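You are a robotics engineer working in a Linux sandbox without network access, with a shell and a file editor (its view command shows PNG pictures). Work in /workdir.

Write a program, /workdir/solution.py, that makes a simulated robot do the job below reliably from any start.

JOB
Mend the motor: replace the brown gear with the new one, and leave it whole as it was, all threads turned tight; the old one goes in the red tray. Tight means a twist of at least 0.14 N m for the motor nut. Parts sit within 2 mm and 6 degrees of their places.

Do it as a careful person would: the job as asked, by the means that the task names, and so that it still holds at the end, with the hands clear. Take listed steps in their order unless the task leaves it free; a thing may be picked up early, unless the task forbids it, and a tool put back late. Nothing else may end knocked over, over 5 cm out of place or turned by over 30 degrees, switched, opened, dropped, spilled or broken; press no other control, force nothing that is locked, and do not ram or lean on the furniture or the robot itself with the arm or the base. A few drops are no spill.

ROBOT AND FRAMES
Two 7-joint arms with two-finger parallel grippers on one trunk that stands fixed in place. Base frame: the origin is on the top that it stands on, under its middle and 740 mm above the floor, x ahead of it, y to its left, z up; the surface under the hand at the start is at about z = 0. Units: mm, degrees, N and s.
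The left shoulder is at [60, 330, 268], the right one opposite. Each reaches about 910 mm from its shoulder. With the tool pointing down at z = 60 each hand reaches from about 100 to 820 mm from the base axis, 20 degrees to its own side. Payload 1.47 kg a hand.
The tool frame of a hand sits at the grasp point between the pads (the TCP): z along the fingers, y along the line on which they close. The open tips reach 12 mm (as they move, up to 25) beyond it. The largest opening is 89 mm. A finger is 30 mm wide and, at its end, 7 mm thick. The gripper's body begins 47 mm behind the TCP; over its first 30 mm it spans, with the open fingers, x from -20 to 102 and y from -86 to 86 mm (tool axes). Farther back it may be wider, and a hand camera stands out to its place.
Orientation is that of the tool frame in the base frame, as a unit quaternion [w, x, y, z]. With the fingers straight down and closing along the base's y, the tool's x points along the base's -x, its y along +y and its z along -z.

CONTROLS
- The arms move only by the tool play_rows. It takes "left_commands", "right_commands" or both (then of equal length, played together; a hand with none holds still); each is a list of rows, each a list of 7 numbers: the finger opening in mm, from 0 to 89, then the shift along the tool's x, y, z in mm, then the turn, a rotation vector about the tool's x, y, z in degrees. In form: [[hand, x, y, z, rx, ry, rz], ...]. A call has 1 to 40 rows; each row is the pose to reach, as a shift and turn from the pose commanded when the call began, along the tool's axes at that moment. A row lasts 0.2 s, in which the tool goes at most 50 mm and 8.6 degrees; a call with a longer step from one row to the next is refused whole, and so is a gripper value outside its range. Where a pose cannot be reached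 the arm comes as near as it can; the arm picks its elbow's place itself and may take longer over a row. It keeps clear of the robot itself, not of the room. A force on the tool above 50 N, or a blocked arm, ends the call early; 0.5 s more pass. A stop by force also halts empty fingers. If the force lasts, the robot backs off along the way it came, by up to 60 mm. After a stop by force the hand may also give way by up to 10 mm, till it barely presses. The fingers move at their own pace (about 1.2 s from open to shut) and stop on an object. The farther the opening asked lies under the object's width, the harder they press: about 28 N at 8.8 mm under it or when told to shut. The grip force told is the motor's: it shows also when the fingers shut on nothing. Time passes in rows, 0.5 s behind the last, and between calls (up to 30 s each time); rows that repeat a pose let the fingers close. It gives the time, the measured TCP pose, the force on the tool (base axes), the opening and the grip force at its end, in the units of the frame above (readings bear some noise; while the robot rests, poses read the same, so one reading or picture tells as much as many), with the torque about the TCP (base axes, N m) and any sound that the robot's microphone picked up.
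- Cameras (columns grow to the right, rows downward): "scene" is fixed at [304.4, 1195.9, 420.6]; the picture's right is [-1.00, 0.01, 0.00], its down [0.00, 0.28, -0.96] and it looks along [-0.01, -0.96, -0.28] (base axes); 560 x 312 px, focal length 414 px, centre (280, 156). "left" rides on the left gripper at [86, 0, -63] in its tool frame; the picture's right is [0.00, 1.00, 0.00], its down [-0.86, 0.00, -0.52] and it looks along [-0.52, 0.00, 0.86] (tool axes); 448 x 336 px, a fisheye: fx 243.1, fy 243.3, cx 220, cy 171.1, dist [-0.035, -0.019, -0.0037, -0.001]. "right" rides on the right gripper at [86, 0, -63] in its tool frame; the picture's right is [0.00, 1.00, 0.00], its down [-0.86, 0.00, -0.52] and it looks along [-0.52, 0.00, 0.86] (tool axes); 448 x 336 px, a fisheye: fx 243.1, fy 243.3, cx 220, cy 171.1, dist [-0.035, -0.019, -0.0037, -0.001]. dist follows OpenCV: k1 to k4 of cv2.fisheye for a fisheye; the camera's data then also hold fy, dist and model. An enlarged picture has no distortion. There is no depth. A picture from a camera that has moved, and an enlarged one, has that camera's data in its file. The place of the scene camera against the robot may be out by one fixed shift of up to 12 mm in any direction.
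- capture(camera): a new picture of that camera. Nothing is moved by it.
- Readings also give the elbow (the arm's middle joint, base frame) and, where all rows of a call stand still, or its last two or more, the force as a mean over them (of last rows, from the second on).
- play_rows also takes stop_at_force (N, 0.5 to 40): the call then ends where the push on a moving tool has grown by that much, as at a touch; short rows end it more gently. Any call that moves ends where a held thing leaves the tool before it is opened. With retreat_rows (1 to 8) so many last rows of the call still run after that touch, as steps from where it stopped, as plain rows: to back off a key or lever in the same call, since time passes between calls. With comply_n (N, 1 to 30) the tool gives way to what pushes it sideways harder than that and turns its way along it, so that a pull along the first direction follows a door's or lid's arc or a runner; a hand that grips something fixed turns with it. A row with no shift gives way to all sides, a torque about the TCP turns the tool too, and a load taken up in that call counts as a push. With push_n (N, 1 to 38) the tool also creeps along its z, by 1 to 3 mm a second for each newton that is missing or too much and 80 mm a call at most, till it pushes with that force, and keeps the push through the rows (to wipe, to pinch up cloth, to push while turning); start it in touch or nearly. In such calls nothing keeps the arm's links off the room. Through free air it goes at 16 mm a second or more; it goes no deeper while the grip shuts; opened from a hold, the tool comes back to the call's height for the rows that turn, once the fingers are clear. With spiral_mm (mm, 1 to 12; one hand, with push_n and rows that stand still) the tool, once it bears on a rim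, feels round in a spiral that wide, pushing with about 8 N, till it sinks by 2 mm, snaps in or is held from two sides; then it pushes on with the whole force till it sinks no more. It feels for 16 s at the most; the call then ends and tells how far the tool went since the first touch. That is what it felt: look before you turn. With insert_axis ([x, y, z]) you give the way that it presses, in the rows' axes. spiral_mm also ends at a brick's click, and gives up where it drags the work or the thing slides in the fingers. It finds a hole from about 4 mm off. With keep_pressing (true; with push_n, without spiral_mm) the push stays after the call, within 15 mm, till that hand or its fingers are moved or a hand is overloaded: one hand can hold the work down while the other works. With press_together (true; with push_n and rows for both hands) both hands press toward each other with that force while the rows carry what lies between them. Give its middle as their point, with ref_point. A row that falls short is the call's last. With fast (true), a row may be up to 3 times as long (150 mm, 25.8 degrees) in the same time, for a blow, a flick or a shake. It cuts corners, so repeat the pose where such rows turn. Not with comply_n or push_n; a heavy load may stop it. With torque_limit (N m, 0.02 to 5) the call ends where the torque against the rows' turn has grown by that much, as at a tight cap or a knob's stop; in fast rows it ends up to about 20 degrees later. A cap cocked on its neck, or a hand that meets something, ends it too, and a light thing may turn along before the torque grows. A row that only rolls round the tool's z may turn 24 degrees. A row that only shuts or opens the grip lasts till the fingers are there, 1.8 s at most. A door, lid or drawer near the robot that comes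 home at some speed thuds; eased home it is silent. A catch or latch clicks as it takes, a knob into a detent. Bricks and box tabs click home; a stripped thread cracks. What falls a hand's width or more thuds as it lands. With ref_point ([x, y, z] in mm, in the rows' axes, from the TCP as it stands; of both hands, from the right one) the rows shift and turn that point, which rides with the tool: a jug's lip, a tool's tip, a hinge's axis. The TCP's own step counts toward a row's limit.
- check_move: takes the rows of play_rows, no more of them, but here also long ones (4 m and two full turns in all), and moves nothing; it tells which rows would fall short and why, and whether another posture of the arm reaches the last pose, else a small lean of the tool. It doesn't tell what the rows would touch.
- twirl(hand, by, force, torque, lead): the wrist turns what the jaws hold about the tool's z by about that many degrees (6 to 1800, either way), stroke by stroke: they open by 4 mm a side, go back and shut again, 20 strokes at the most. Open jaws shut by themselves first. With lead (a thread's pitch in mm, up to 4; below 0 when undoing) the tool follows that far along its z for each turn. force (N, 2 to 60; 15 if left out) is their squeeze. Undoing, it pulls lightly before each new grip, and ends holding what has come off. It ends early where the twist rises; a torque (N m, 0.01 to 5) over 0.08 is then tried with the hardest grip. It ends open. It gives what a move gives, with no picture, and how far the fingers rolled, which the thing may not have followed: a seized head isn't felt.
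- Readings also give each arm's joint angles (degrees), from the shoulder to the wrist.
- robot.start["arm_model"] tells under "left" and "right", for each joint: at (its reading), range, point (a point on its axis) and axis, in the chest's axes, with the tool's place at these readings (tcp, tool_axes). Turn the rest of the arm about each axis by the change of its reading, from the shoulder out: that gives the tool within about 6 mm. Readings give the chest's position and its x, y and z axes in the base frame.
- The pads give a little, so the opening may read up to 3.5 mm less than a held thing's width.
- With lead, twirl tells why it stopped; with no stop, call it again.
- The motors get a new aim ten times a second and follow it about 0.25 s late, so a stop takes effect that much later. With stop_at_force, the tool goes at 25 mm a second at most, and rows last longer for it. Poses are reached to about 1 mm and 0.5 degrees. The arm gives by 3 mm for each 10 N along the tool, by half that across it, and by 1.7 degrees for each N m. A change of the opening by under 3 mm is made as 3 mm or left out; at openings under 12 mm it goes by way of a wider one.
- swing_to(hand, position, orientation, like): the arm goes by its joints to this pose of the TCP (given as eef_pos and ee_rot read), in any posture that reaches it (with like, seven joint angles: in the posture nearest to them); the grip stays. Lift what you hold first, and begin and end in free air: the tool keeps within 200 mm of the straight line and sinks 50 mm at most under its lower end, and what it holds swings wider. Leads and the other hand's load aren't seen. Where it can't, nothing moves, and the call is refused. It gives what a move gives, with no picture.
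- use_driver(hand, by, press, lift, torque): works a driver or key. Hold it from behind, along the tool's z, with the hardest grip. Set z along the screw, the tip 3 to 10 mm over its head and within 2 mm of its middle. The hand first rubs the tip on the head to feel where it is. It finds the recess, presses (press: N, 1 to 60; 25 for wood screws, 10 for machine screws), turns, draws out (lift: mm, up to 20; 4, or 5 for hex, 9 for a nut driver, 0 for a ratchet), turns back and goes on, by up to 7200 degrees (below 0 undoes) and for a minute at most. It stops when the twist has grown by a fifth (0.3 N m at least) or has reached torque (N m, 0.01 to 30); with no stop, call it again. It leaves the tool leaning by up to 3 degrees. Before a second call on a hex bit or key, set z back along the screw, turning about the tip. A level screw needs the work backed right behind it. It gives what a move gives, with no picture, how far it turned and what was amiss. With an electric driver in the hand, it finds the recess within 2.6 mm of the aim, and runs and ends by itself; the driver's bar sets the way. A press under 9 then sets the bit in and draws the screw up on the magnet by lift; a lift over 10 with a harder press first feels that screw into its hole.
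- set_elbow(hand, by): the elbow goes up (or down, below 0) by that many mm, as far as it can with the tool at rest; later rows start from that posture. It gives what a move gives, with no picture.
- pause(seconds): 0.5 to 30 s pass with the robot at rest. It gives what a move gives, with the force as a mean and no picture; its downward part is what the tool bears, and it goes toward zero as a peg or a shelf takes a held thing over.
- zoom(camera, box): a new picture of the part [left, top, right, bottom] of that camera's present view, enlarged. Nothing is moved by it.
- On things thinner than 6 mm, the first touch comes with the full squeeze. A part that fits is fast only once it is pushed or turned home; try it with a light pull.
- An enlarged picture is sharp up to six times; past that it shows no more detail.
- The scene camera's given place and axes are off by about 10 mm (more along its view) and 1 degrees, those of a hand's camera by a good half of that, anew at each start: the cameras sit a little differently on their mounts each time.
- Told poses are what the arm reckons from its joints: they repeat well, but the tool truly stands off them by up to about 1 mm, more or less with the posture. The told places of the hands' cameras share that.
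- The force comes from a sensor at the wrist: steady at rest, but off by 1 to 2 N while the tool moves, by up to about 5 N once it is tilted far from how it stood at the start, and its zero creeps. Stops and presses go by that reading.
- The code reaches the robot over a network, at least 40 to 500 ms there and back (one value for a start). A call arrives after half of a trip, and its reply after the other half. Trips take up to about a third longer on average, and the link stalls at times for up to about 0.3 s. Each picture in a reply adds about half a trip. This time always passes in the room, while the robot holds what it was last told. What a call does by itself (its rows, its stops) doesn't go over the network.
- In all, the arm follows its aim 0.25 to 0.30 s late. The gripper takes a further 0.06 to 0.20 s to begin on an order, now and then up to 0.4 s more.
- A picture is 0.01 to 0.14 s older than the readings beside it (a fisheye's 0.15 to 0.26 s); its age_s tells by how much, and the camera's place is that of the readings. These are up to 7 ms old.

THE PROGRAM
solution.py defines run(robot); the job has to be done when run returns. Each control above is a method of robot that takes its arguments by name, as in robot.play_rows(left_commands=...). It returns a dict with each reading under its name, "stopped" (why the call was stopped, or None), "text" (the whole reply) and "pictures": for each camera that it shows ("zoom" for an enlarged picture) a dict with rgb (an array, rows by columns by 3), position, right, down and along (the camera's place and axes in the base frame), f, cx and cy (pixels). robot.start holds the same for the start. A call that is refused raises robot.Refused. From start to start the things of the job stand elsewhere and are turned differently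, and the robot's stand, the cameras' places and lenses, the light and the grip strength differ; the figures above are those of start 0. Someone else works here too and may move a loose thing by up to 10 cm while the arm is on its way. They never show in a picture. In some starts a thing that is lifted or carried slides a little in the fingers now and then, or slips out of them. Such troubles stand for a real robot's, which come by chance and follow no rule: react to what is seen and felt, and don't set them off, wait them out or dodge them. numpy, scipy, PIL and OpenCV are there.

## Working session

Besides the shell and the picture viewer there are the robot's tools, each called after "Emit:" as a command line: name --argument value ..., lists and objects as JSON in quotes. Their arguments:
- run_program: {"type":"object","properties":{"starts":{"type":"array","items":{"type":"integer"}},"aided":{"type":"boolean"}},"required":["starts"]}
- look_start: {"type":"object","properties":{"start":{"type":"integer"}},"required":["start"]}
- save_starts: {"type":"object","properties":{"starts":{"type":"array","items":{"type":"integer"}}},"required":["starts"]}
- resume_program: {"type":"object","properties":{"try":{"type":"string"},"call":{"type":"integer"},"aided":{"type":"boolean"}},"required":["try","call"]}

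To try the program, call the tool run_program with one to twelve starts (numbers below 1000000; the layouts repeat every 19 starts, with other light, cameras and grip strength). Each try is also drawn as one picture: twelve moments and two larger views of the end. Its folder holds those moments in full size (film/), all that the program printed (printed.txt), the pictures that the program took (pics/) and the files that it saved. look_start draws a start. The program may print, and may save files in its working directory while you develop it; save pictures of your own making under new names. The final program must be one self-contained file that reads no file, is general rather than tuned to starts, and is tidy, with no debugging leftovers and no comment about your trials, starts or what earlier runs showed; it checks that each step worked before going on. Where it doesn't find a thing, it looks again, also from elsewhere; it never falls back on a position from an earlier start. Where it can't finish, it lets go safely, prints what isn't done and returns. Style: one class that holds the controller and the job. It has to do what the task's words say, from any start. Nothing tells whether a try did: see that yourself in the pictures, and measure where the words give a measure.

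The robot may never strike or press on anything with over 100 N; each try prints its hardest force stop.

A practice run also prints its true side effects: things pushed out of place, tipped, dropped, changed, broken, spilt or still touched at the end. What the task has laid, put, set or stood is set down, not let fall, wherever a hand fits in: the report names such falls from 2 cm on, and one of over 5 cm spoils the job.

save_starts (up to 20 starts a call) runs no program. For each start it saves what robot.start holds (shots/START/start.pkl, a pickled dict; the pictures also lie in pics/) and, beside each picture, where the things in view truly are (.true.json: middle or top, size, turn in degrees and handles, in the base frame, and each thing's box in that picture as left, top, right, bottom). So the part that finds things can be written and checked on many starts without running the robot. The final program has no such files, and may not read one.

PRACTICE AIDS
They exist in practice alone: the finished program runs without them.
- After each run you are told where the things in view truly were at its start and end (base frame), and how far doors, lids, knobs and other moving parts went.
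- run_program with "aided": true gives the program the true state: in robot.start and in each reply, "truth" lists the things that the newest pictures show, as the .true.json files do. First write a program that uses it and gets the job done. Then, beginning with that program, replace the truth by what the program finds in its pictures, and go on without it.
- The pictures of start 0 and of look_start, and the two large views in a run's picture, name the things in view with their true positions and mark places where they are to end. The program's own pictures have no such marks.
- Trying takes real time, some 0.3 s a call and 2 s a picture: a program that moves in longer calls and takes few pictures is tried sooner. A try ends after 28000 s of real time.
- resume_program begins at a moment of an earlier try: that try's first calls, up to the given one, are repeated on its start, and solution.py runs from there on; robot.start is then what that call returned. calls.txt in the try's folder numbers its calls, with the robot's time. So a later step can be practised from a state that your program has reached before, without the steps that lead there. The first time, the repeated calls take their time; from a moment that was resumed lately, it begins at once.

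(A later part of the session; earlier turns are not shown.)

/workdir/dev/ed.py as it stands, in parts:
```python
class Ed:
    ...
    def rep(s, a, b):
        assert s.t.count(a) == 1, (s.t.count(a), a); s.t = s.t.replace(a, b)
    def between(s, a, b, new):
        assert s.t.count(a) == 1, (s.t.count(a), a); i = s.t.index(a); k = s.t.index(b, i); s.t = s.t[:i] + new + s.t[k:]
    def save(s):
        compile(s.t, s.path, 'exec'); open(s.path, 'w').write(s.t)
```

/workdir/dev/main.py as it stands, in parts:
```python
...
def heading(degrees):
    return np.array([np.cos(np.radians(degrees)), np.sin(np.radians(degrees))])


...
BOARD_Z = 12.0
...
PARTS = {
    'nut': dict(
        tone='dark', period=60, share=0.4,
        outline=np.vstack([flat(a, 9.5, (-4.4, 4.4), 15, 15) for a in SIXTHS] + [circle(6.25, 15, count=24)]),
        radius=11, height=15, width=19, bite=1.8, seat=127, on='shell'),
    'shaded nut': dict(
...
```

```bash
cd /workdir && sed -n 780,1011p dev/main.py; cat dev/hook.py
```

```text
            self.move(dict(z=there, yaw=yaw - 130), dict(z=back, yaw=yaw))
            if self.force[2] > 25:
                return

    def set_down(self, place, yaw):
        """Stand the held part at that place."""
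        name = self.held
        self.travel(place[:2] - self.facing(yaw).apply(self.offset)[:2], place[2] + 16 - self.hang[2], yaw)
        self.move(dict(z=self.aim[2] - 36, step=2.5), stop_at_force=3)
        self.release()
        self.lying[name][2] = place[2]

    def lower_into(self, place):
        """Lower the held part over its axle or pin, feeling for the bore and the mesh."""
        part, hang, yaw = PARTS[self.held], self.hang, self.yaw
        low = place[2] - hang[2]
        floor = max(low, place[2] + part['bite'] + self.reach_of_tips(part['width']) - 1)
        twists = iter((1, -1, 2, -2, 3) * 2)
        for _ in range(8):
            if self.aim[2] > floor + 1.5:
                self.move(dict(z=low - 1.2, step=5), stop_at_force=10)
            self.note('lowered', self.tcp[2] + hang[2] - place[2])
            if self.tcp[2] < floor + 1.5:
                return
            if abs(self.tcp[2] + hang[2] - part.get('mesh', 0)) < 2.5:
                self.move(dict(z=self.aim[2] + 2), dict(yaw=yaw + next(twists) * (3.5 if part is GEAR else 1.5)))
            else:
                self.move({}, {}, push_n=8, spiral_mm=3)
        raise RuntimeError(f'the {self.held} did not go down')

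    def press_home(self, name, place):
        """Press on a part with the fingertips astride its axle, and feel whether it is down in its seat."""
        part = PARTS[name]
        opening = 15 if part['width'] < 30 else 22
        top = place[2] + part['height'] + self.reach_of_tips(opening)
        self.move(dict(xy=place, grip=opening), {}, dict(z=min(self.aim[2], top + 24), step=15))
        self.move(dict(z=top - 14, step=4), stop_at_force=8)
        proud = self.tcp[2] - top
        self.note('proud', name, proud)
        self.move(dict(z=AXLE_TOP + 40, step=20))
        self.lying[name][:3] = place + [0, 0, max(proud, 0)]
        if abs(proud) > 1.5:
            raise RuntimeError(f'the {name} did not sit in its place')

    def attempt(self, step, *names):
        """Run a step; after a setback, put away what is in the hand and begin the step anew. Tells whether it worked."""
        for tries in range(10):
            try:
                self.put_away()
                if names and not tries:
                    self.overviews[1:] = [self.overview()]
                step(*names)
                return True
            except (RuntimeError, self.robot.Refused) as setback:
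                print('Setback:', setback)
                self.note('SETBACK', str(setback))
        return False

    def put_away(self):
        """Take what the hand holds to the tray or to its parking place."""
        if self.held:
            self.lift()
            place = np.r_[self.find_tray(), BOARD_Z + 4] if self.held == 'brown gear' else self.spots[self.held]
            self.set_down(place, self.grip_yaw(self.held))

    def grip_yaw(self, name):
        """The tool's yaw for a part that is turned as in the motor: flat on its facets, or between the gears."""
        if PARTS[name] is GEAR:
            return self.handy(self.built_yaw['gear set'], 180, self.motor)
        return self.home + PARTS[name].get('facet', 0)

    def plan_grip(self, name, pose):
        """The place and yaw of the hand for a loose part: flat on its facets, and clear of what is round it."""
        part, yaw = PARTS[name], self.grip_yaw(name)
        if name == 'nut':
            yaw = nearest(pose[3] - 90, 60, yaw)
        elif part['period']:
            yaw += nearest(pose[3] - self.built_yaw[name], part['period'], 0)
        step = 60 if name == 'nut' else int(2 * part.get('facet', 15))
        return self.roomiest(name, [pose[:3] + [0, 0, part['bite']]], yaw, step, part['width'] + 12, (0, 8, -8))

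    def pick_up(self, name):
        """Take a part that is out of its seat."""
        pose = self.find_loose(name)
        self.grasp(name, pose, *self.plan_grip(name, pose))
        self.lift()

    def regrip(self, xy, yaw):
        """The legs that let go of the nut, turn back and grip it anew."""
        return [dict(grip=PARTS['nut']['width'] + 9), dict(xy=xy), dict(yaw=yaw), dict(grip=0)]

    def unscrew(self):
        """Undo the held nut by half turns, with a light pull after each, until it lifts off."""
        start = self.handy(self.yaw, 60, self.motor, -100)
        xy, z, legs = self.motor, self.aim[2], self.regrip(self.motor, start) if abs(self.yaw - start) > 1 else []
        for _ in range(24):
            z += PITCH / 2
            self.move(*legs, dict(z=z, yaw=start + 180), dict(z=z + 2.5), {})
            if self.force[2] > -3 and self.move(dict(z=z + 14, step=4), stop_at_force=7):
                self.twist = nearest(self.twist, 60, 90)
                return
            xy = xy + 0.05 * self.force[:2]
            legs = [dict(z=z)] + self.regrip(xy, start)
        self.release()
        raise RuntimeError('the nut did not come off')

    def screw_down(self, start):
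        """Run the held nut down its thread by half turns, until it meets the washer."""
        xy, z, legs = self.aim[:2], self.aim[2] - 1, []
        for stroke in range(20):
            z -= PITCH / 2
            near_seat = z + self.hang[2] < PARTS['nut']['seat'] + 1
            if legs:
                self.move(*legs)
            if not self.move(dict(z=z, yaw=start - 180, turn=9 if near_seat else 23.5), torque_limit=0.12):
                self.note('nut seated', stroke, self.yaw, self.tcp[2] + self.hang[2])
                if self.tighten(xy, start):
                    return True
                start = nearest(self.yaw, 60, start)
            xy = xy + 0.05 * self.force[:2]
            legs = self.regrip(xy, start)
        return False

    def tighten(self, xy, start):
        """Turn on in small steps. Tells whether the twist has reached TIGHT and stays there."""
        yaw = nearest(self.yaw, 60, start - 50)
        self.move(*self.regrip(xy, yaw), {})
        width, twists = self.now['left_gripper_width'], []
        for turned in np.arange(2.5, 60, 2.5):
            self.move(dict(yaw=yaw - turned))
            twists.append(self.now['left_moment'][2])
            if len(twists) > 2 and (np.mean(twists[-3:]) > TIGHT or self.now['left_gripper_width'] > width + 1):
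                break
        self.note('twists', twists, self.now['left_gripper_width'] - width)
        return np.mean(twists[-3:]) > 0.8 * TIGHT

    # ------------------------------------------------------------------ the job

    def worn_pin(self, gears):
        """The place of the pin that the brown gear came on."""
        return gears[:2] + PIN_CIRCLE * heading(gears[3])

    def find_brown_gear(self):
        gears = self.find_in_motor('gear set', self.home)
        picture = self.close_up(gears[:3] + [0, 0, 12], 52)
        brown = [self.brownness(picture, np.r_[gears[:2] + PIN_CIRCLE * heading(gears[3] + a), gears[2]]) for a in THIRDS]
        if max(brown) - np.median(brown) < 0.08:
            raise RuntimeError('no brown gear was found')
        self.built_yaw['gear set'] = gears[3] + THIRDS[int(np.argmax(brown))]
        self.good_gears = [np.r_[gears[:2] + PIN_CIRCLE * heading(self.built_yaw['gear set'] + a), gears[2]] for a in THIRDS[1:]]

    def take_off(self, name):
        """Take a part from the motor to its parking place, or to the tray, and see that it lies there."""
        part, yaw = PARTS[name], self.grip_yaw(name)
        if name not in self.lying:
            if part is GEAR or name == 'retainer':
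                gears = self.find_in_motor('gear set', yaw)
                pose = np.r_[self.worn_pin(gears) if part is GEAR else gears[:2], part['seat'], gears[3:]]
                self.built_yaw[name] = pose[3]
            elif name == 'nut':
                pose = self.find_in_motor(name, yaw)
                yaw = self.handy(pose[3] - 90, 60, self.motor, -100)
            else:
                pose = self.find_in_motor(name, yaw)
            self.grasp(name, pose, pose, yaw)
            self.put_away()
        for _ in range(2):
            pose = self.find_loose(name)
            goal = self.tray if part is GEAR else self.spots[name]
            if np.linalg.norm(pose[:2] - goal[:2]) < 25 and pose[2] < BOARD_Z + 12:
                return
            self.pick_up(name)
            self.put_away()
        raise RuntimeError(f'the {name} did not stay where it was put')

    def put_on(self, name):
        """Fetch a part, fit it to the motor and feel that it is home."""
        part = PARTS[name]
        yaw = self.handy(self.home, 1, self.motor, 75) if name == 'nut' else self.grip_yaw(name)
        self.pick_up(name)
        under = self.find_in_motor(part['on'], yaw)
        self.check_hand()
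        if name in ('retainer', 'shell'):
            self.move(dict(yaw=nearest((under[3] if name == 'retainer' else self.built_yaw[name]) - self.twist, part['period'], yaw)))
        place = np.r_[self.worn_pin(under) if part is GEAR else under[:2], part['seat']]
        self.move(dict(xy=place[:2] - self.hang[:2], step=20), {})
        done = True
        if name in ('bearing', 'nut'):
            self.move(dict(z=AXLE_TOP - 8 - self.hang[2], step=3), stop_at_force=4)
            self.note('touch', name, self.tcp[2] + self.hang[2])
        if name == 'nut':
            done = self.screw_down(yaw)
        elif name == 'bearing':
            for deeper in (2, 6):
                self.wring(place[2] - self.hang[2] - deeper)
            self.move(dict(z=self.tcp[2]))
        else:
            self.lower_into(place)
        self.release()
        self.press_home(name, place)
        if not done:
            raise RuntimeError('the nut did not turn tight')
        del self.lying[name]

    def withdraw(self):
        """Set down what may still be held, if need be right where it is, and take the hand up."""
        with contextlib.suppress(RuntimeError, self.robot.Refused):
            self.put_away()
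        with contextlib.suppress(RuntimeError, self.robot.Refused):
            if self.held:
                self.move(dict(z=BOARD_Z - self.hang[2], step=5), stop_at_force=4)
                self.release()
        self.move(dict(z=max(self.aim[2], 300), step=30))

    def mend(self):
        covers = ('nut', 'washer', 'shell', 'bearing', 'retainer')
        steps = [(self.clear_right_hand,), (self.find_motor,), (self.survey,), (self.find_new_gear,),
                 *((self.take_off, name) for name in covers),
                 (self.find_brown_gear,), (self.take_off, 'brown gear'), (self.put_on, 'new gear'),
                 *((self.put_on, name) for name in covers[::-1])]
        while steps and self.attempt(*steps[0]):
            steps.pop(0)
        self.withdraw()
        left = [' '.join([step.__name__.replace('_', ' '), *names]) for step, *names in steps]
        print('Not done: ' + ', '.join(left) if left else 'The motor is mended.')

    def note(self, *what):
        pass


def run(robot):
    MotorRepair(robot).mend()


# ---- development hook
import traceback
np.set_printoptions(precision=2, suppress=True, linewidth=220)
class _Tap:
    def __init__(s, robot):
        s._r = robot; s.setbacks = 0; s.start = robot.start; s.Refused = robot.Refused; s.log = open('log.txt', 'w'); s.n = 0; s.t = 0; s.truth = {}
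    def w(s, line):
        s.log.write(line + '\n'); s.log.flush()
    def __getattr__(s, name):
        f = getattr(s._r, name)
        def call(**kw):
            r = f(**kw); s.n += 1; s.t = r.get('t', s.t)
            opts = {k: v for k, v in kw.items() if 'commands' not in k and k not in ('hand', 'camera', 'box', 'like', 'orientation')}
            if name in ('capture', 'zoom'):
                t = r.get('truth'); t = (t if isinstance(t, list) else t.get('things', [])) if t else []
                news = []
                for o in t:
                    if 'centre' in o and 'plug' not in o['name'] and 'lead' not in o['name']:
                        v = (o['centre'], o.get('yaw'), o.get('tilt'))
                        if v not in s.truth.setdefault(o['name'], [])[-(3 if o['name'] == 'gear' else 1):]: s.truth[o['name']].append(v); news.append(f"{o['name']} {v[0]} y{v[1]} t{v[2]}")
                s.w(f"#{s.n} {name} " + '; '.join(news))
            else:
                extra = [l for l in r['text'].split('\n') if not l.startswith(('right_', 'chest', 'left_', 't:', 'truth', 'left joints allow', 'right joints allow'))]
                q = Rotation.from_quat(np.roll(r['left_ee_rot'], -1)).as_matrix()
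                s.w(f"#{s.n} t={s.t} {name[:4]} {opts or ''} p={r['left_eef_pos']} y={np.degrees(np.arctan2(-q[1,0], -q[0,0])):.1f} F={r['left_wrist_force']} Mz={r['left_moment'][2]} w={r['left_gripper_width']} j={np.round(r['left_joint angles']).astype(int).tolist()} " + ' | '.join(extra)[:260])
            return r
        return call
def _note(self, *what):
    if what[0] == 'SETBACK':
        self.robot.setbacks += 1
        if self.robot.setbacks > 7: raise KeyError('too many setbacks')
    self.robot.w('    ' + ' '.join(str(np.round(w, 2)) if not isinstance(w, (str, dict)) and w is not None else str(w) for w in what))
MotorRepair.note = _note
def run(robot):
    tap = _Tap(robot)
    if 'left' not in robot.start.get('pictures', {}):   # resumed
        tap.start = dict(tap.pause(seconds=0.5), pictures=tap.capture(camera='left')['pictures'])
    job = MotorRepair(tap)
    try:
        job.mend()
    except Exception as e:
        tap.w(traceback.format_exc()); print('FAILED', repr(e), tap.n)
```

```bash
cd /workdir && cp dev/main.py dev/main_v4.py && cat dev/ed.py && cat dev/t6.py && python3 - <<'E'
import sys; sys.path.insert(0,'dev')
from ed import Ed
e=Ed()
e.rep("""            size = (radius + 4,) * 2 if radius > 30 else (int(radius) + 10, int(radius) + 18)
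            room = cv2.getStructuringElement(cv2.MORPH_ELLIPSE, size)
""","""            room = cv2.getStructuringElement(cv2.MORPH_ELLIPSE, (radius + 4,) * 2) if radius > 30 else np.ones((int(radius) + 16, 21))
""")
e.save()
E
rm -f /tmp/m.png; ls -d /workdir/*/ | head -30; ls tries 2>/dev/null | tail -5
```

```text
class Ed:
    def __init__(s, path='dev/main.py'): s.path = path; s.t = open(path).read()
    def rep(s, a, b):
        assert s.t.count(a) == 1, (s.t.count(a), a); s.t = s.t.replace(a, b)
    def between(s, a, b, new):
        assert s.t.count(a) == 1, (s.t.count(a), a); i = s.t.index(a); k = s.t.index(b, i); s.t = s.t[:i] + new + s.t[k:]
    def save(s):
        compile(s.t, s.path, 'exec'); open(s.path, 'w').write(s.t)
import sys; sys.path.insert(0, 'dev')
from ov import *
tiles = []
for run in sys.argv[2:]:
    j, log = job(run)
    call, motor, tray, home = re.findall(r'#(\d+) capture[^\n]*\n    survey \[([^\]]*)\] \[([^\]]*)\] (\S+)', log)[0]
    j.motor, j.tray, j.home = nums(motor), nums(tray), float(home)
    p = pic(run, call); xy, bare = j.bare_board(p); spots = j.plan_spots(xy, bare)
    im = np.nan_to_num(j.sample(p, p['rgb'].astype(np.float32), np.dstack([xy, np.full(bare.shape, 12.)]))).astype(np.uint8)
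    im[bare, 1] = np.minimum(im[bare, 1].astype(int) + 50, 255)
    im = cv2.resize(im, None, fx=2, fy=2)
    for n, s in (spots or {}).items():
        i = np.unravel_index(np.linalg.norm(xy - s[:2], axis=2).argmin(), bare.shape)
        cv2.circle(im, (2 * int(i[1]), 2 * int(i[0])), int(PARTS[n]['radius']), (255, 255, 0), 1); cv2.putText(im, n[0], (2 * int(i[1]) - 4, 2 * int(i[0]) + 4), 0, .5, (255, 0, 0))
    tiles.append(im[110:450])
tiles += [tiles[0] * 0] * (len(tiles) % 2)
Image.fromarray(np.vstack([np.hstack(tiles[i:i + 2]) for i in range(0, len(tiles), 2)])).save(sys.argv[1])
/workdir/dev/
/workdir/pics/
/workdir/runs/
/workdir/shots/
/workdir/start0/
```

```bash
cd /workdir && ls runs | tail -14; python3 dev/t6.py /tmp/m.png $(ls runs | tail -12 | head -8)
```

```text
025_start3
025_start5
026_start1
026_start10
026_start11
026_start12
026_start14
026_start2
026_start3
026_start4
026_start6
026_start7
026_start8
026_start9
```

View /tmp/m.png

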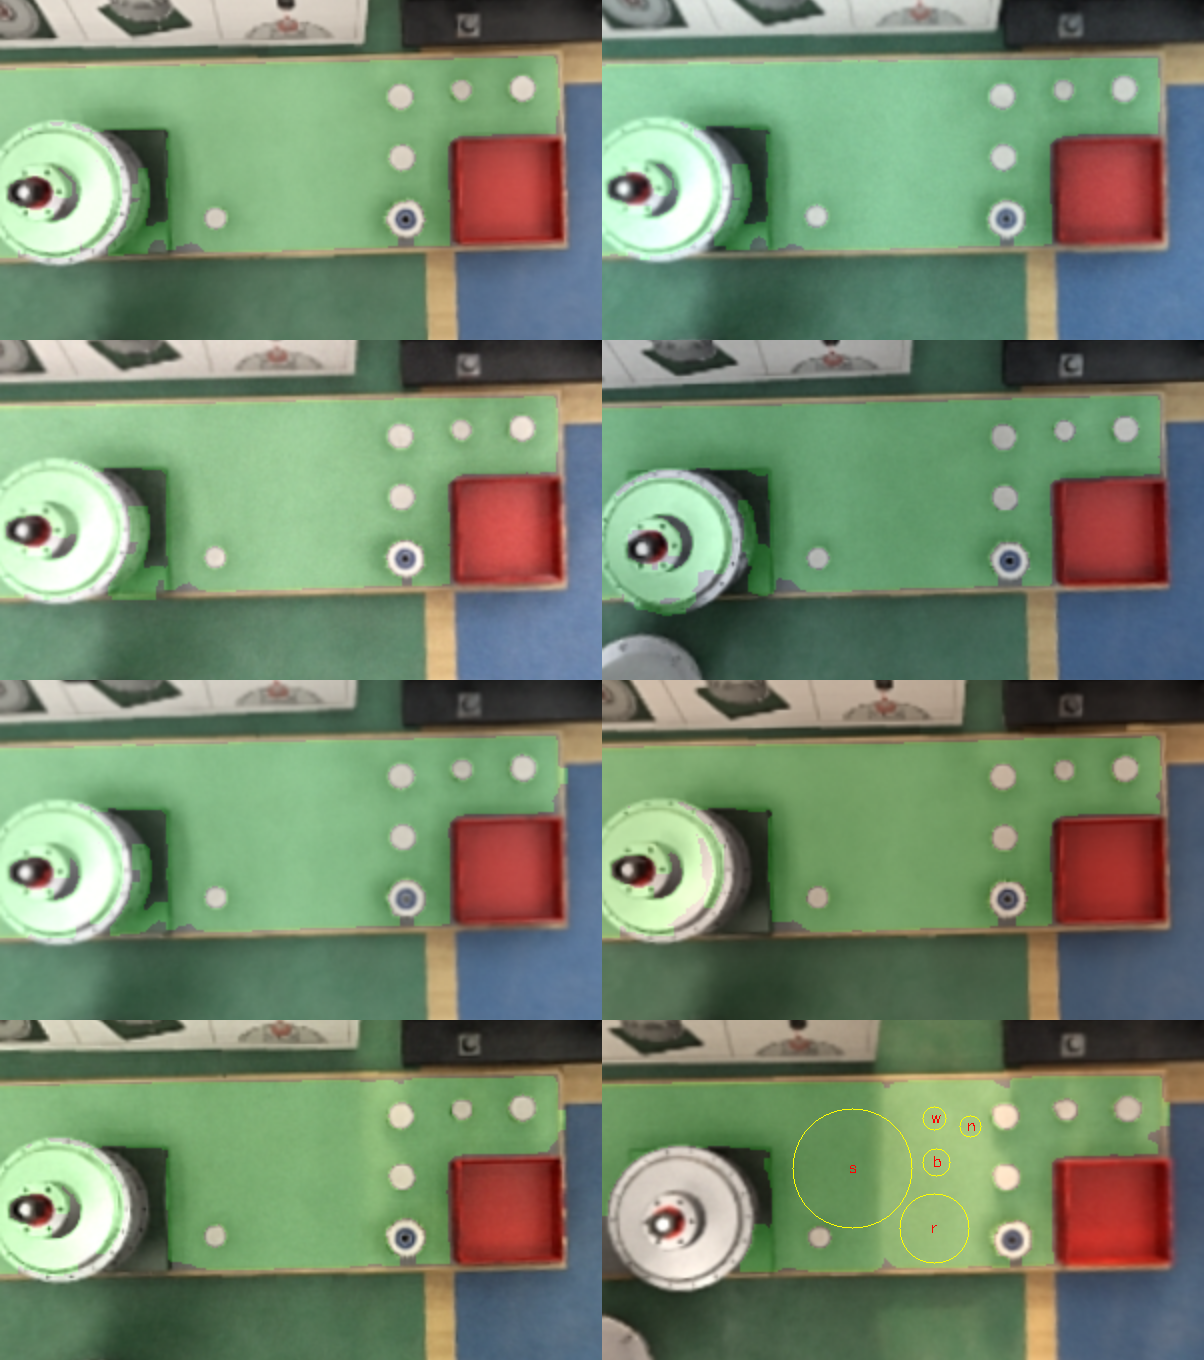

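```bash
cd /workdir && python3 - <<'E'
import sys; sys.path.insert(0,'dev')
from ed import Ed
e=Ed()
e.between("        cost, spots = along + 0.7 * aside, {}\n", "        return spots\n", """        spots = {}
        for name in ('shell', 'retainer', 'bearing', 'washer', 'nut'):
            radius = PARTS[name]['radius']
            room = 2 * cv2.distanceTransform(bare.astype(np.uint8), cv2.DIST_L2, 5)
            fits = room > radius + 4
            if spots:
                fits &= (xy - spots['shell'][:2]) @ heading(self.home + 180) > 82
            if not fits.any():
                return None
            cost = along + 0.7 * aside + 20 * np.maximum(28 - room, 0)
            spots[name] = np.r_[xy[fits][cost[fits].argmin()], BOARD_Z]
            bare &= np.linalg.norm(xy - spots[name][:2], axis=2) > radius
""")
e.save()
E
rm -f /tmp/m.png; python3 dev/t6.py /tmp/m.png $(ls runs | tail -12 | head -8)
```

```text
(no output)
```

View /tmp/m.png

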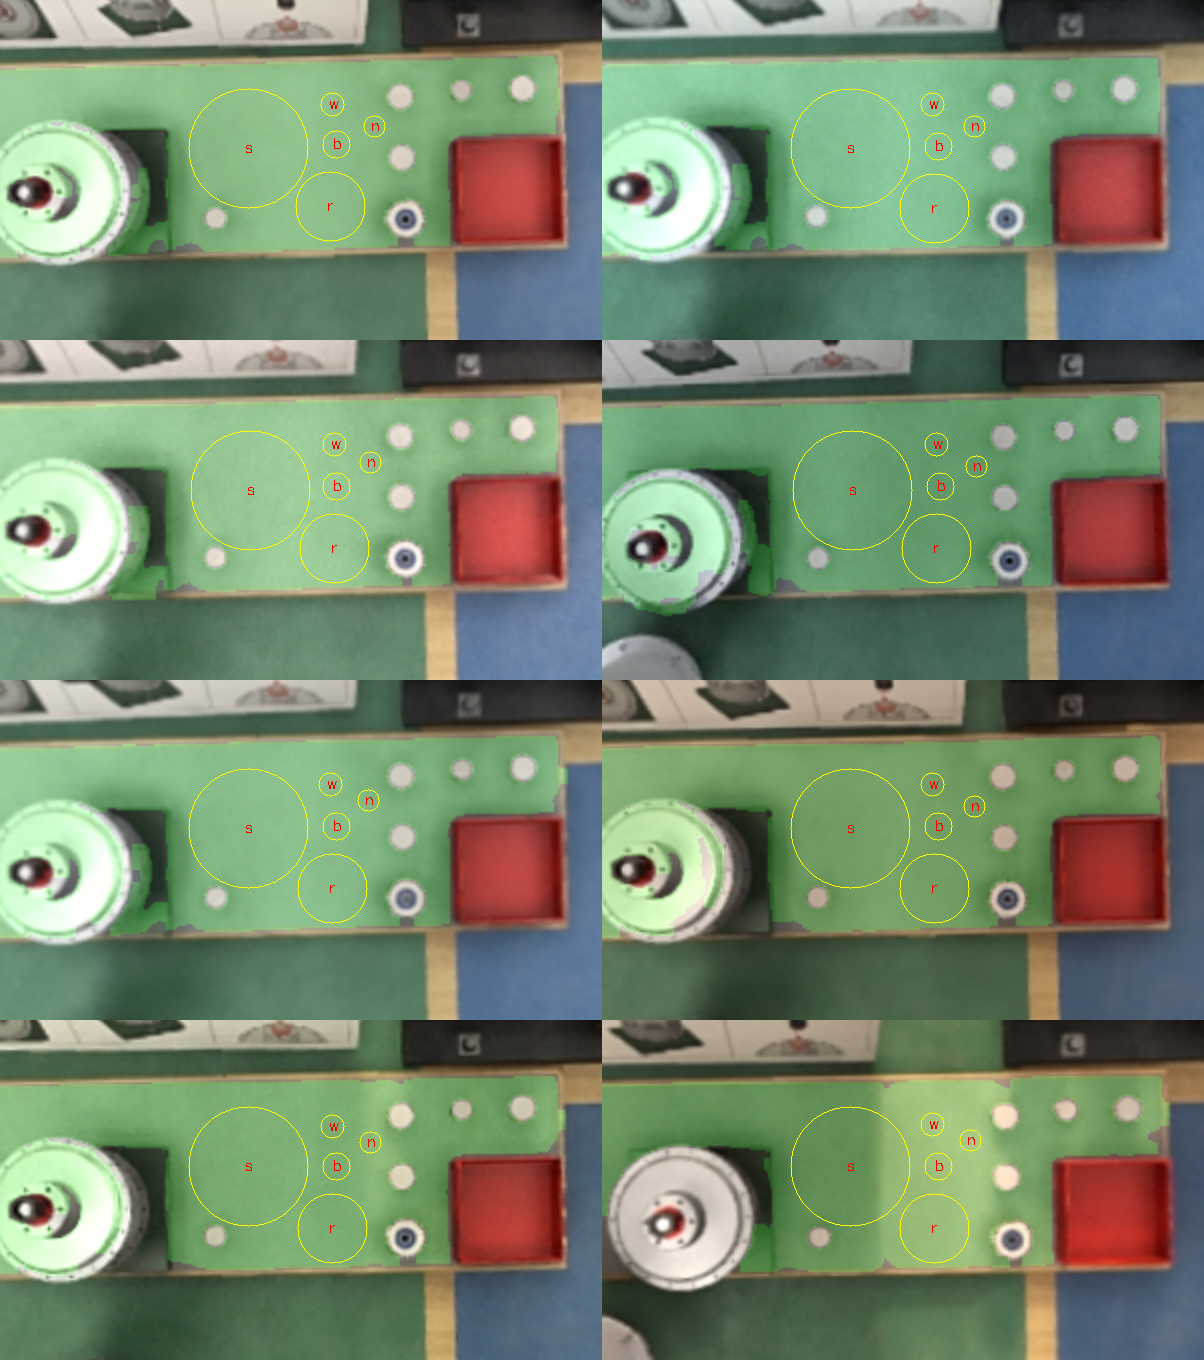

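```bash
cd /workdir && sed -i 's/setbacks > 7/setbacks > 11/' dev/hook.py && cat dev/main.py dev/hook.py > solution.py && python3 -c "import solution"
```

```text
(no output)
```

Emit:
run_program --starts '[1,12,11,6]' --aided true

```text
start 1: the program ran to its end; ended at 180 s after 81 calls; force stops 0; side effects: none; picture: runs/027_start1/film.png
truly, at the start (base frame, mm): gear middle [416.0, 426.0, 26.0], turned -135.0 degrees; motor shell middle [227.0, 190.0, 83.0], turned -135.0 degrees; red axle washer middle [227.0, 190.0, 124.0], turned -135.0 degrees; motor nut middle [227.0, 190.0, 134.0], turned -135.0 degrees; red tray top [504.0, 479.0, 16.0], turned -135.0 degrees; hub motor leaflet middle [441.0, 59.0, 133.0], turned -134.0 degrees; red tray middle [504.0, 479.0, 24.0], turned -135.0 degrees; motor core middle [227.0, 190.0, 74.0], turned -135.0 degrees; motor parts board middle [373.0, 291.0, 10.0], turned -135.0 degrees
truly, at the end (base frame, mm): gear middle [416.0, 426.0, 26.0], turned -135.0 degrees; motor shell middle [227.0, 190.0, 83.0], turned -135.0 degrees; red axle washer middle [227.0, 190.0, 125.0], turned -135.0 degrees; motor nut middle [419.0, 307.0, 20.0], turned 31.0 degrees; red tray top [504.0, 479.0, 16.0], turned -135.0 degrees; motor parts board middle [373.0, 291.0, 10.0], turned -135.0 degrees; red tray middle [504.0, 479.0, 24.0], turned -135.0 degrees; motor core middle [227.0, 190.0, 74.0], turned -135.0 degrees; hub motor leaflet middle [441.0, 59.0, 133.0], turned -134.0 degrees; red plug middle [665.0, 232.0, 6.0], turned 45.0 degrees; red lead middle [747.0, 180.0, 3.0]; purple lead middle [822.0, 255.0, 3.0]; cassette parts board middle [213.0, 240.0, -294.0], turned -135.0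 degrees
Setback: the nut slipped out of the fingers
Setback: the nut had to be laid flat
Setback: the arm was stopped on its way
Setback: row 1 steps farther than a row can; nothing moved
Setback: row 1 steps farther than a row can; nothing moved
Setback: row 1 steps farther than a row can; nothing moved
Setback: row 1 steps farther than a row can; nothing moved
Setback: row 1 steps farther than a row can; nothing moved
Setback: row 1 steps farther than a row can; nothing moved
Setback: row 1 steps farther than a row can; nothing moved
FAILED Refused('row 1 steps farther than a row can; nothing moved') 73

start 12: the program ran to its end; ended at 590 s after 290 calls; force stops 0; side effects: none; picture: runs/027_start12/film.png
truly, at the start (base frame, mm): gear middle [416.0, 497.0, 26.0], turned -135.0 degrees; motor shell middle [227.0, 261.0, 83.0], turned -135.0 degrees; red axle washer middle [227.0, 261.0, 124.0], turned -135.0 degrees; motor nut middle [227.0, 261.0, 134.0], turned -135.0 degrees; red tray top [504.0, 550.0, 16.0], turned -135.0 degrees; hub motor leaflet middle [400.0, 86.0, 133.0], turned -136.0 degrees; motor parts board middle [373.0, 362.0, 10.0], turned -135.0 degrees; red tray middle [504.0, 550.0, 24.0], turned -135.0 degrees; motor core middle [227.0, 261.0, 74.0], turned -135.0 degrees
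truly, at the end (base frame, mm): gear middle [209.0, 280.0, 81.0], turned -75.0 degrees; gear middle [254.0, 268.0, 81.0], turned -134.0 degrees; blue gear retainer middle [223.0, 266.0, 94.0], turned -135.0 degrees; axle bearing middle [228.0, 261.0, 105.0], turned -107.0 degrees; motor shell middle [228.0, 261.0, 83.0], turned -135.0 degrees; red axle washer middle [228.0, 260.0, 124.0], turned -134.0 degrees; motor nut middle [228.0, 261.0, 134.0], turned 11.0 degrees; brown gear middle [505.0, 548.0, 22.0], turned -135.0 degrees; red tray top [504.0, 550.0, 16.0], turned -135.0 degrees; motor core middle [228.0, 261.0, 74.0], turned -135.0 degrees; hub motor leaflet middle [400.0, 86.0, 133.0], turned -136.0 degrees; motor parts board middle [374.0, 362.0, 10.0], turned -135.0 degrees
Setback: the shell slipped out of the fingers
The motor is mended.

start 11: the program ran to its end; ended at 607 s after 285 calls; force stops 0; side effects: none; picture: runs/027_start11/film.png
truly, at the start (base frame, mm): gear middle [416.0, 426.0, 26.0], turned -135.0 degrees; motor shell middle [227.0, 190.0, 83.0], turned -135.0 degrees; red axle washer middle [227.0, 190.0, 124.0], turned -135.0 degrees; motor nut middle [227.0, 190.0, 134.0], turned -135.0 degrees; red tray top [504.0, 479.0, 16.0], turned -135.0 degrees; hub motor leaflet middle [437.0, 47.0, 133.0], turned -135.0 degrees; motor core middle [227.0, 190.0, 74.0], turned -135.0 degrees; red tray middle [504.0, 479.0, 24.0], turned -135.0 degrees
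truly, at the end (base frame, mm): gear middle [208.0, 209.0, 81.0], turned -135.0 degrees; gear middle [253.0, 197.0, 81.0], turned -135.0 degrees; blue gear retainer middle [222.0, 195.0, 94.0], turned -134.0 degrees; axle bearing middle [228.0, 190.0, 105.0], turned -137.0 degrees; motor shell middle [228.0, 190.0, 83.0], turned -135.0 degrees; red axle washer middle [227.0, 190.0, 124.0], turned -135.0 degrees; motor nut middle [227.0, 190.0, 134.0], turned 28.0 degrees; brown gear middle [504.0, 478.0, 22.0], turned -135.0 degrees; red tray top [504.0, 479.0, 16.0], turned -135.0 degrees; motor core middle [227.0, 190.0, 74.0], turned -135.0 degrees; hub motor leaflet middle [437.0, 47.0, 133.0], turned -135.0 degrees; motor parts board middle [374.0, 291.0, 10.0], turned -135.0 degrees
The motor is mended.

start 6: the program ran to its end; ended at 569 s after 305 calls; force stops 0; side effects: none; picture: runs/027_start6/film.png
truly, at the start (base frame, mm): gear middle [451.0, 532.0, 26.0], turned -135.0 degrees; motor shell middle [262.0, 296.0, 83.0], turned -135.0 degrees; red axle washer middle [262.0, 296.0, 124.0], turned -135.0 degrees; motor nut middle [262.0, 296.0, 134.0], turned -135.0 degrees; red tray top [539.0, 585.0, 16.0], turned -135.0 degrees; hub motor leaflet middle [486.0, 171.0, 133.0], turned -135.0 degrees; motor parts board middle [409.0, 398.0, 10.0], turned -135.0 degrees; motor core middle [262.0, 296.0, 74.0], turned -135.0 degrees; red tray middle [539.0, 585.0, 24.0], turned -135.0 degrees
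truly, at the end (base frame, mm): gear middle [244.0, 315.0, 81.0], turned 165.0 degrees; gear middle [289.0, 303.0, 81.0], turned -135.0 degrees; blue gear retainer middle [258.0, 301.0, 94.0], turned -135.0 degrees; axle bearing middle [263.0, 296.0, 105.0], turned -108.0 degrees; motor shell middle [263.0, 296.0, 83.0], turned -135.0 degrees; red axle washer middle [263.0, 296.0, 124.0], turned -135.0 degrees; motor nut middle [263.0, 296.0, 134.0], turned 60.0 degrees; brown gear middle [539.0, 584.0, 22.0], turned -135.0 degrees; red tray top [540.0, 585.0, 16.0], turned -135.0 degrees; motor core middle [263.0, 296.0, 74.0], turned -135.0 degrees; hub motor leaflet middle [486.0, 171.0, 133.0], turned -135.0 degrees; motor parts board middle [409.0, 397.0, 10.0], turned -135.0 degrees
Setback: the washer has shifted in the fingers
Setback: the washer could not be gripped
The motor is mended.
```

```bash
cd /workdir && cat dev/sb.sh dev/lg.sh; sed -n '/slipped/,$p' runs/027_start1/log.txt | cut -c1-260 | head -70; echo; grep -B8 'slipped' runs/027_start1/log.txt | cut -c1-260
```

```text
#!/bin/bash
# sb.sh run nth before after [width]: log around the nth setback
n=$(grep -n SETBACK runs/$1/log.txt | sed -n "$2p" | cut -d: -f1)
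sed -n "$((n-$3)),$((n+$4))p" runs/$1/log.txt | sed -e 's/ j=\[[^]]*\]//' -e 's/stopped in row/STOP/' -e 's/ (left hand): the force on the tool changed.*//' -e "s/{'stop_at_force': \([0-9]*\)}/sf\1/" -e 's/  */ /g' | cut -c1-${5:-170}
#!/bin/bash
# compact log: lg.sh run from to [width]
awk -v a=$2 -v b=$3 '/^#/{n=substr($1,2)+0} n>=a && n<=b' runs/$1/log.txt | sed -e 's/ j=\[[^]]*\]//' -e 's/stopped in row/STOP/' -e 's/ (left hand): the force on the tool changed.*//' -e "s/{'stop_at_force': \([0-9]*\)}/sf\1/" -e 's/  */ /g' | cut -c1-${4:-150}
    SETBACK the nut slipped out of the fingers
#49 t=136.4 play  p=[384.4, 294.9, 176.1] y=-124.3 F=[0.2, 0.0, 0.2] Mz=-0.01 w=28.2 j=[-12, -26, 18, 150, 9, 56, 54] 
#50 t=137.4 swin {'position': [384.3, 295.0, 176.0]} p=[384.4, 294.9, 176.0] y=-124.3 F=[0.3, 0.0, 0.2] Mz=0.0 w=28.2 j=[-12, -26, 18, 150, 9, 56, 54] 
#51 t=139.2 play  p=[305.3, 242.9, 177.0] y=-124.2 F=[0.2, 0.1, 0.2] Mz=0.0 w=28.2 j=[-3, -44, 22, 160, 16, 63, 61] 
#52 zoom red axle washer [227.0, 190.0, 125.0] y-135.0 t0; motor nut [304.0, 324.0, 22.0] y118.0 t90
    fit nut loose=0 share=0.11 [297.   234.02  12.   -15.13   0.     0.  ] [-8.77 -8.74  0.   19.17  0.    0.  ]
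    fit shaded nut loose=0 share=0.17 [297.02 234.    12.   -15.1    0.     0.  ] [-8.75 -8.76  0.   19.2   0.    0.  ]
    fit shaded nut loose=1 share=0.17 [297.26 233.72  11.95 -14.14  -1.3   -1.32] [-8.51 -9.03 -0.05 20.16 -1.3  -1.32]
#53 t=141.2 play  p=[305.1, 242.9, 239.9] y=-124.2 F=[0.1, 0.2, 0.0] Mz=-0.01 w=28.2 j=[-4, -47, 19, 151, 14, 75, 61] 
#54 t=142.5 swin {'position': [278.1739540005547, 213.79368746742958, 340.0]} p=[277.8, 213.6, 340.6] y=-133.4 F=[0.7, 0.2, 0.0] Mz=0.01 w=28.2 j=[10, -51, 17, 138, 3, 88, 68] 
#55 t=144.3 play  p=[277.9, 214.2, 339.6] y=-133.4 F=[0.2, 0.2, 0.0] Mz=0.0 w=89.0 j=[10, -51, 17, 138, 3, 88, 68] 
#56 zoom 
    search nut [305.77 242.75] [  0.45 399.37 141.95  35.  ] [  0.35 308.17 318.35  12.  ] [  0.34 367.57 116.75  35.  ] [  0.32 296.77 193.55  85.  ]
#57 zoom 
    fit nut loose=1 share=0.28 [ 410.95  125.57    3.   -173.78   -7.72   -9.32] [ 11.58 -16.38 -32.   -29.68  -7.72  -9.32]
#58 zoom 
    fit nut loose=1 share=0.29 [ 304.73  320.25   36.68 -182.22    2.29    1.33] [ -3.44   1.89  24.68 -23.12   2.29   1.33]
#59 zoom 
    fit nut loose=1 share=0.32 [ 369.23  102.06   20.34 -119.04  -19.87   -5.9 ] [  1.66 -14.69 -14.66   4.06 -19.87  -5.9 ]
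#60 t=151.0 swin {'position': [336.6945549368767, 247.9005843242726, 330.0]} p=[336.5, 247.4, 330.1] y=-133.4 F=[0.3, 0.5, 0.0] Mz=-0.02 w=89.0 j=[-4, -52, 26, 142, -1, 74, 62] 
#61 t=152.0 play  p=[336.6, 247.7, 330.0] y=-133.4 F=[0.2, 0.5, -0.1] Mz=-0.02 w=89.0 j=[-4, -52, 26, 142, -1, 74, 62] 
#62 zoom 
    newcomers [120.01 164.66 149.23 140.04] [  2.74 309.46 204.39 137.16] [145.53 304.12 321.3   56.6 ] [  8.71 120.53 323.49 176.72]
#63 t=155.7 play  p=[303.8, 321.9, 124.8] y=-124.3 F=[0.3, 0.1, 0.3] Mz=-0.01 w=28.8 j=[-6, -40, 10, 169, 8, 51, 52] 
#64 zoom cassette parts board [213.0, 240.0, -294.0] y-135.0 t0
    fit nut loose=0 share=0.25 [302.67 323.5   12.   -66.15   0.     0.  ] [ -1.45   2.2    0.   -31.84   0.     0.  ]
    fit shaded nut loose=0 share=0.28 [302.89 323.67  12.    -2.49   0.     0.  ] [-1.23  2.36  0.   31.82  0.    0.  ]
    fit shaded nut loose=1 share=0.55 [305.25 327.26  26.28  -4.48 -16.05  10.93] [  1.13   5.96  14.28  29.83 -16.05  10.93]
#65 t=158.4 play  p=[305.3, 327.6, 78.8] y=-124.5 F=[0.3, 0.0, 0.1] Mz=-0.01 w=36.8 j=[-7, -31, 10, 172, 8, 38, 51] 
#66 t=161.4 play {'stop_at_force': 4} p=[305.4, 327.3, 36.6] y=-124.5 F=[0.2, -0.2, 1.3] Mz=0.0 w=36.8 j=[-8, -19, 11, 174, 8, 25, 51] stopped in row 11 (left hand): the force on the tool changed by as much as was asked; the commanded pose now lies on the row'
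#67 t=162.5 play  p=[305.3, 327.2, 38.4] y=-124.5 F=[0.1, -0.2, 0.4] Mz=-0.01 w=36.8 j=[-7, -20, 11, 174, 8, 25, 51] 
#68 t=163.9 play  p=[305.5, 327.3, 38.5] y=-124.5 F=[0.2, 0.1, 0.4] Mz=-0.01 w=25.6 j=[-8, -20, 11, 174, 8, 25, 51] 
#69 t=168.6 play  p=[417.2, 302.2, 64.6] y=179.1 F=[0.2, 0.0, 0.0] Mz=-0.01 w=25.6 j=[7, -3, -3, 152, 0, 31, 3] 
#70 t=171.2 play  p=[417.7, 302.4, 64.8] y=179.1 F=[0.9, 0.6, -0.1] Mz=-0.07 w=25.6 j=[-18, 18, 28, 176, 13, -59, -7] 
#71 t=174.2 play {'stop_at_force': 3} p=[417.8, 302.6, 40.0] y=179.1 F=[1.0, 0.4, 0.4] Mz=-0.07 w=25.6 j=[-16, 29, 25, 174, 13, -66, -10] stopped in row 11 (left hand): the force on the tool changed by as much as was asked; the commanded pose now lies on the r
#72 t=176.0 play  p=[417.8, 302.8, 85.3] y=179.2 F=[0.8, 0.4, 0.0] Mz=-0.04 w=27.5 j=[-19, 7, 29, 179, 12, -50, -3] 
    SETBACK the nut had to be laid flat
#73 t=177.2 play  p=[417.8, 302.3, 88.4] y=179.1 F=[0.9, 0.3, 0.1] Mz=-0.03 w=27.5 j=[-19, 6, 30, 179, 11, -49, -3] stops so far: 1 | stopped in row 2 (left hand): the arm was blocked (arm near the robot's body); the commanded pose is now the measured one
    SETBACK the arm was stopped on its way
    SETBACK row 1 steps farther than a row can; nothing moved
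    SETBACK row 1 steps farther than a row can; nothing moved
    SETBACK row 1 steps farther than a row can; nothing moved
    SETBACK row 1 steps farther than a row can; nothing moved
    SETBACK row 1 steps farther than a row can; nothing moved
    SETBACK row 1 steps farther than a row can; nothing moved
    SETBACK row 1 steps farther than a row can; nothing moved
Traceback (most recent call last):
  File "solution.py", line 1053, in run
    job.mend()
    ~~~~~~~~^^
  File "solution.py", line 1002, in mend
    self.withdraw()
    ~~~~~~~~~~~~~^^
  File "solution.py", line 992, in withdraw
    self.move(dict(z=max(self.aim[2], 300), step=30))
    ~~~~~~~~~^^^^^^^^^^^^^^^^^^^^^^^^^^^^^^^^^^^^^^^^
  File "solution.py", line 190, in move
    self.now = self.robot.play_rows(left_commands=rows, **guards)
               ~~~~~~~~~~~~~~~~~~~~^^^^^^^^^^^^^^^^^^^^^^^^^^^^^^
  File "solution.py", line 1025, in call
    r = f(**kw); s.n += 1; s.t = r.get('t', s.t)
Refused: row 1 steps farther than a row can; nothing moved


#41 t=109.9 play  p=[226.6, 190.4, 160.2] y=-104.8 F=[-1.5, -2.4, -5.6] Mz=0.0 w=19.2 j=[6, -60, 33, 167, 30, 72, 89] 
#42 t=116.3 play  p=[226.6, 190.7, 160.3] y=-104.7 F=[-2.0, 2.0, -3.0] Mz=-0.02 w=18.9 j=[7, -60, 32, 167, 29, 71, 89] 
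#43 t=122.5 play  p=[226.8, 190.9, 161.1] y=-104.8 F=[-1.7, 2.0, -5.0] Mz=0.01 w=19.2 j=[6, -60, 32, 167, 29, 72, 89] 
#44 t=129.2 play  p=[227.0, 190.4, 164.8] y=-105.2 F=[0.2, 0.3, 0.0] Mz=0.0 w=19.2 j=[6, -61, 32, 166, 29, 72, 89] 
#45 t=130.6 play {'stop_at_force': 7} p=[227.5, 190.4, 175.9] y=-105.3 F=[0.2, 0.0, 0.0] Mz=-0.01 w=19.2 j=[6, -61, 31, 165, 28, 74, 88] 
#46 t=132.4 play  p=[384.3, 295.0, 176.0] y=-124.3 F=[0.2, 0.6, 0.0] Mz=0.0 w=0.0 j=[-12, -26, 17, 150, 9, 56, 54] heard: thud | stopped in row 5 (left hand): the held thing left the tool; the commanded pose is now the measured one
#47 t=133.7 paus {'seconds': 0.5} p=[384.4, 295.0, 176.1] y=-124.3 F=[0.1, 0.0, 0.2] Mz=0.0 w=0.0 j=[-12, -26, 17, 150, 9, 56, 54] 
#48 t=135.3 play  p=[384.4, 294.9, 176.1] y=-124.3 F=[0.3, 0.0, 0.2] Mz=-0.01 w=28.2 j=[-12, -26, 18, 150, 9, 56, 54] 
    SETBACK the nut slipped out of the fingers
```

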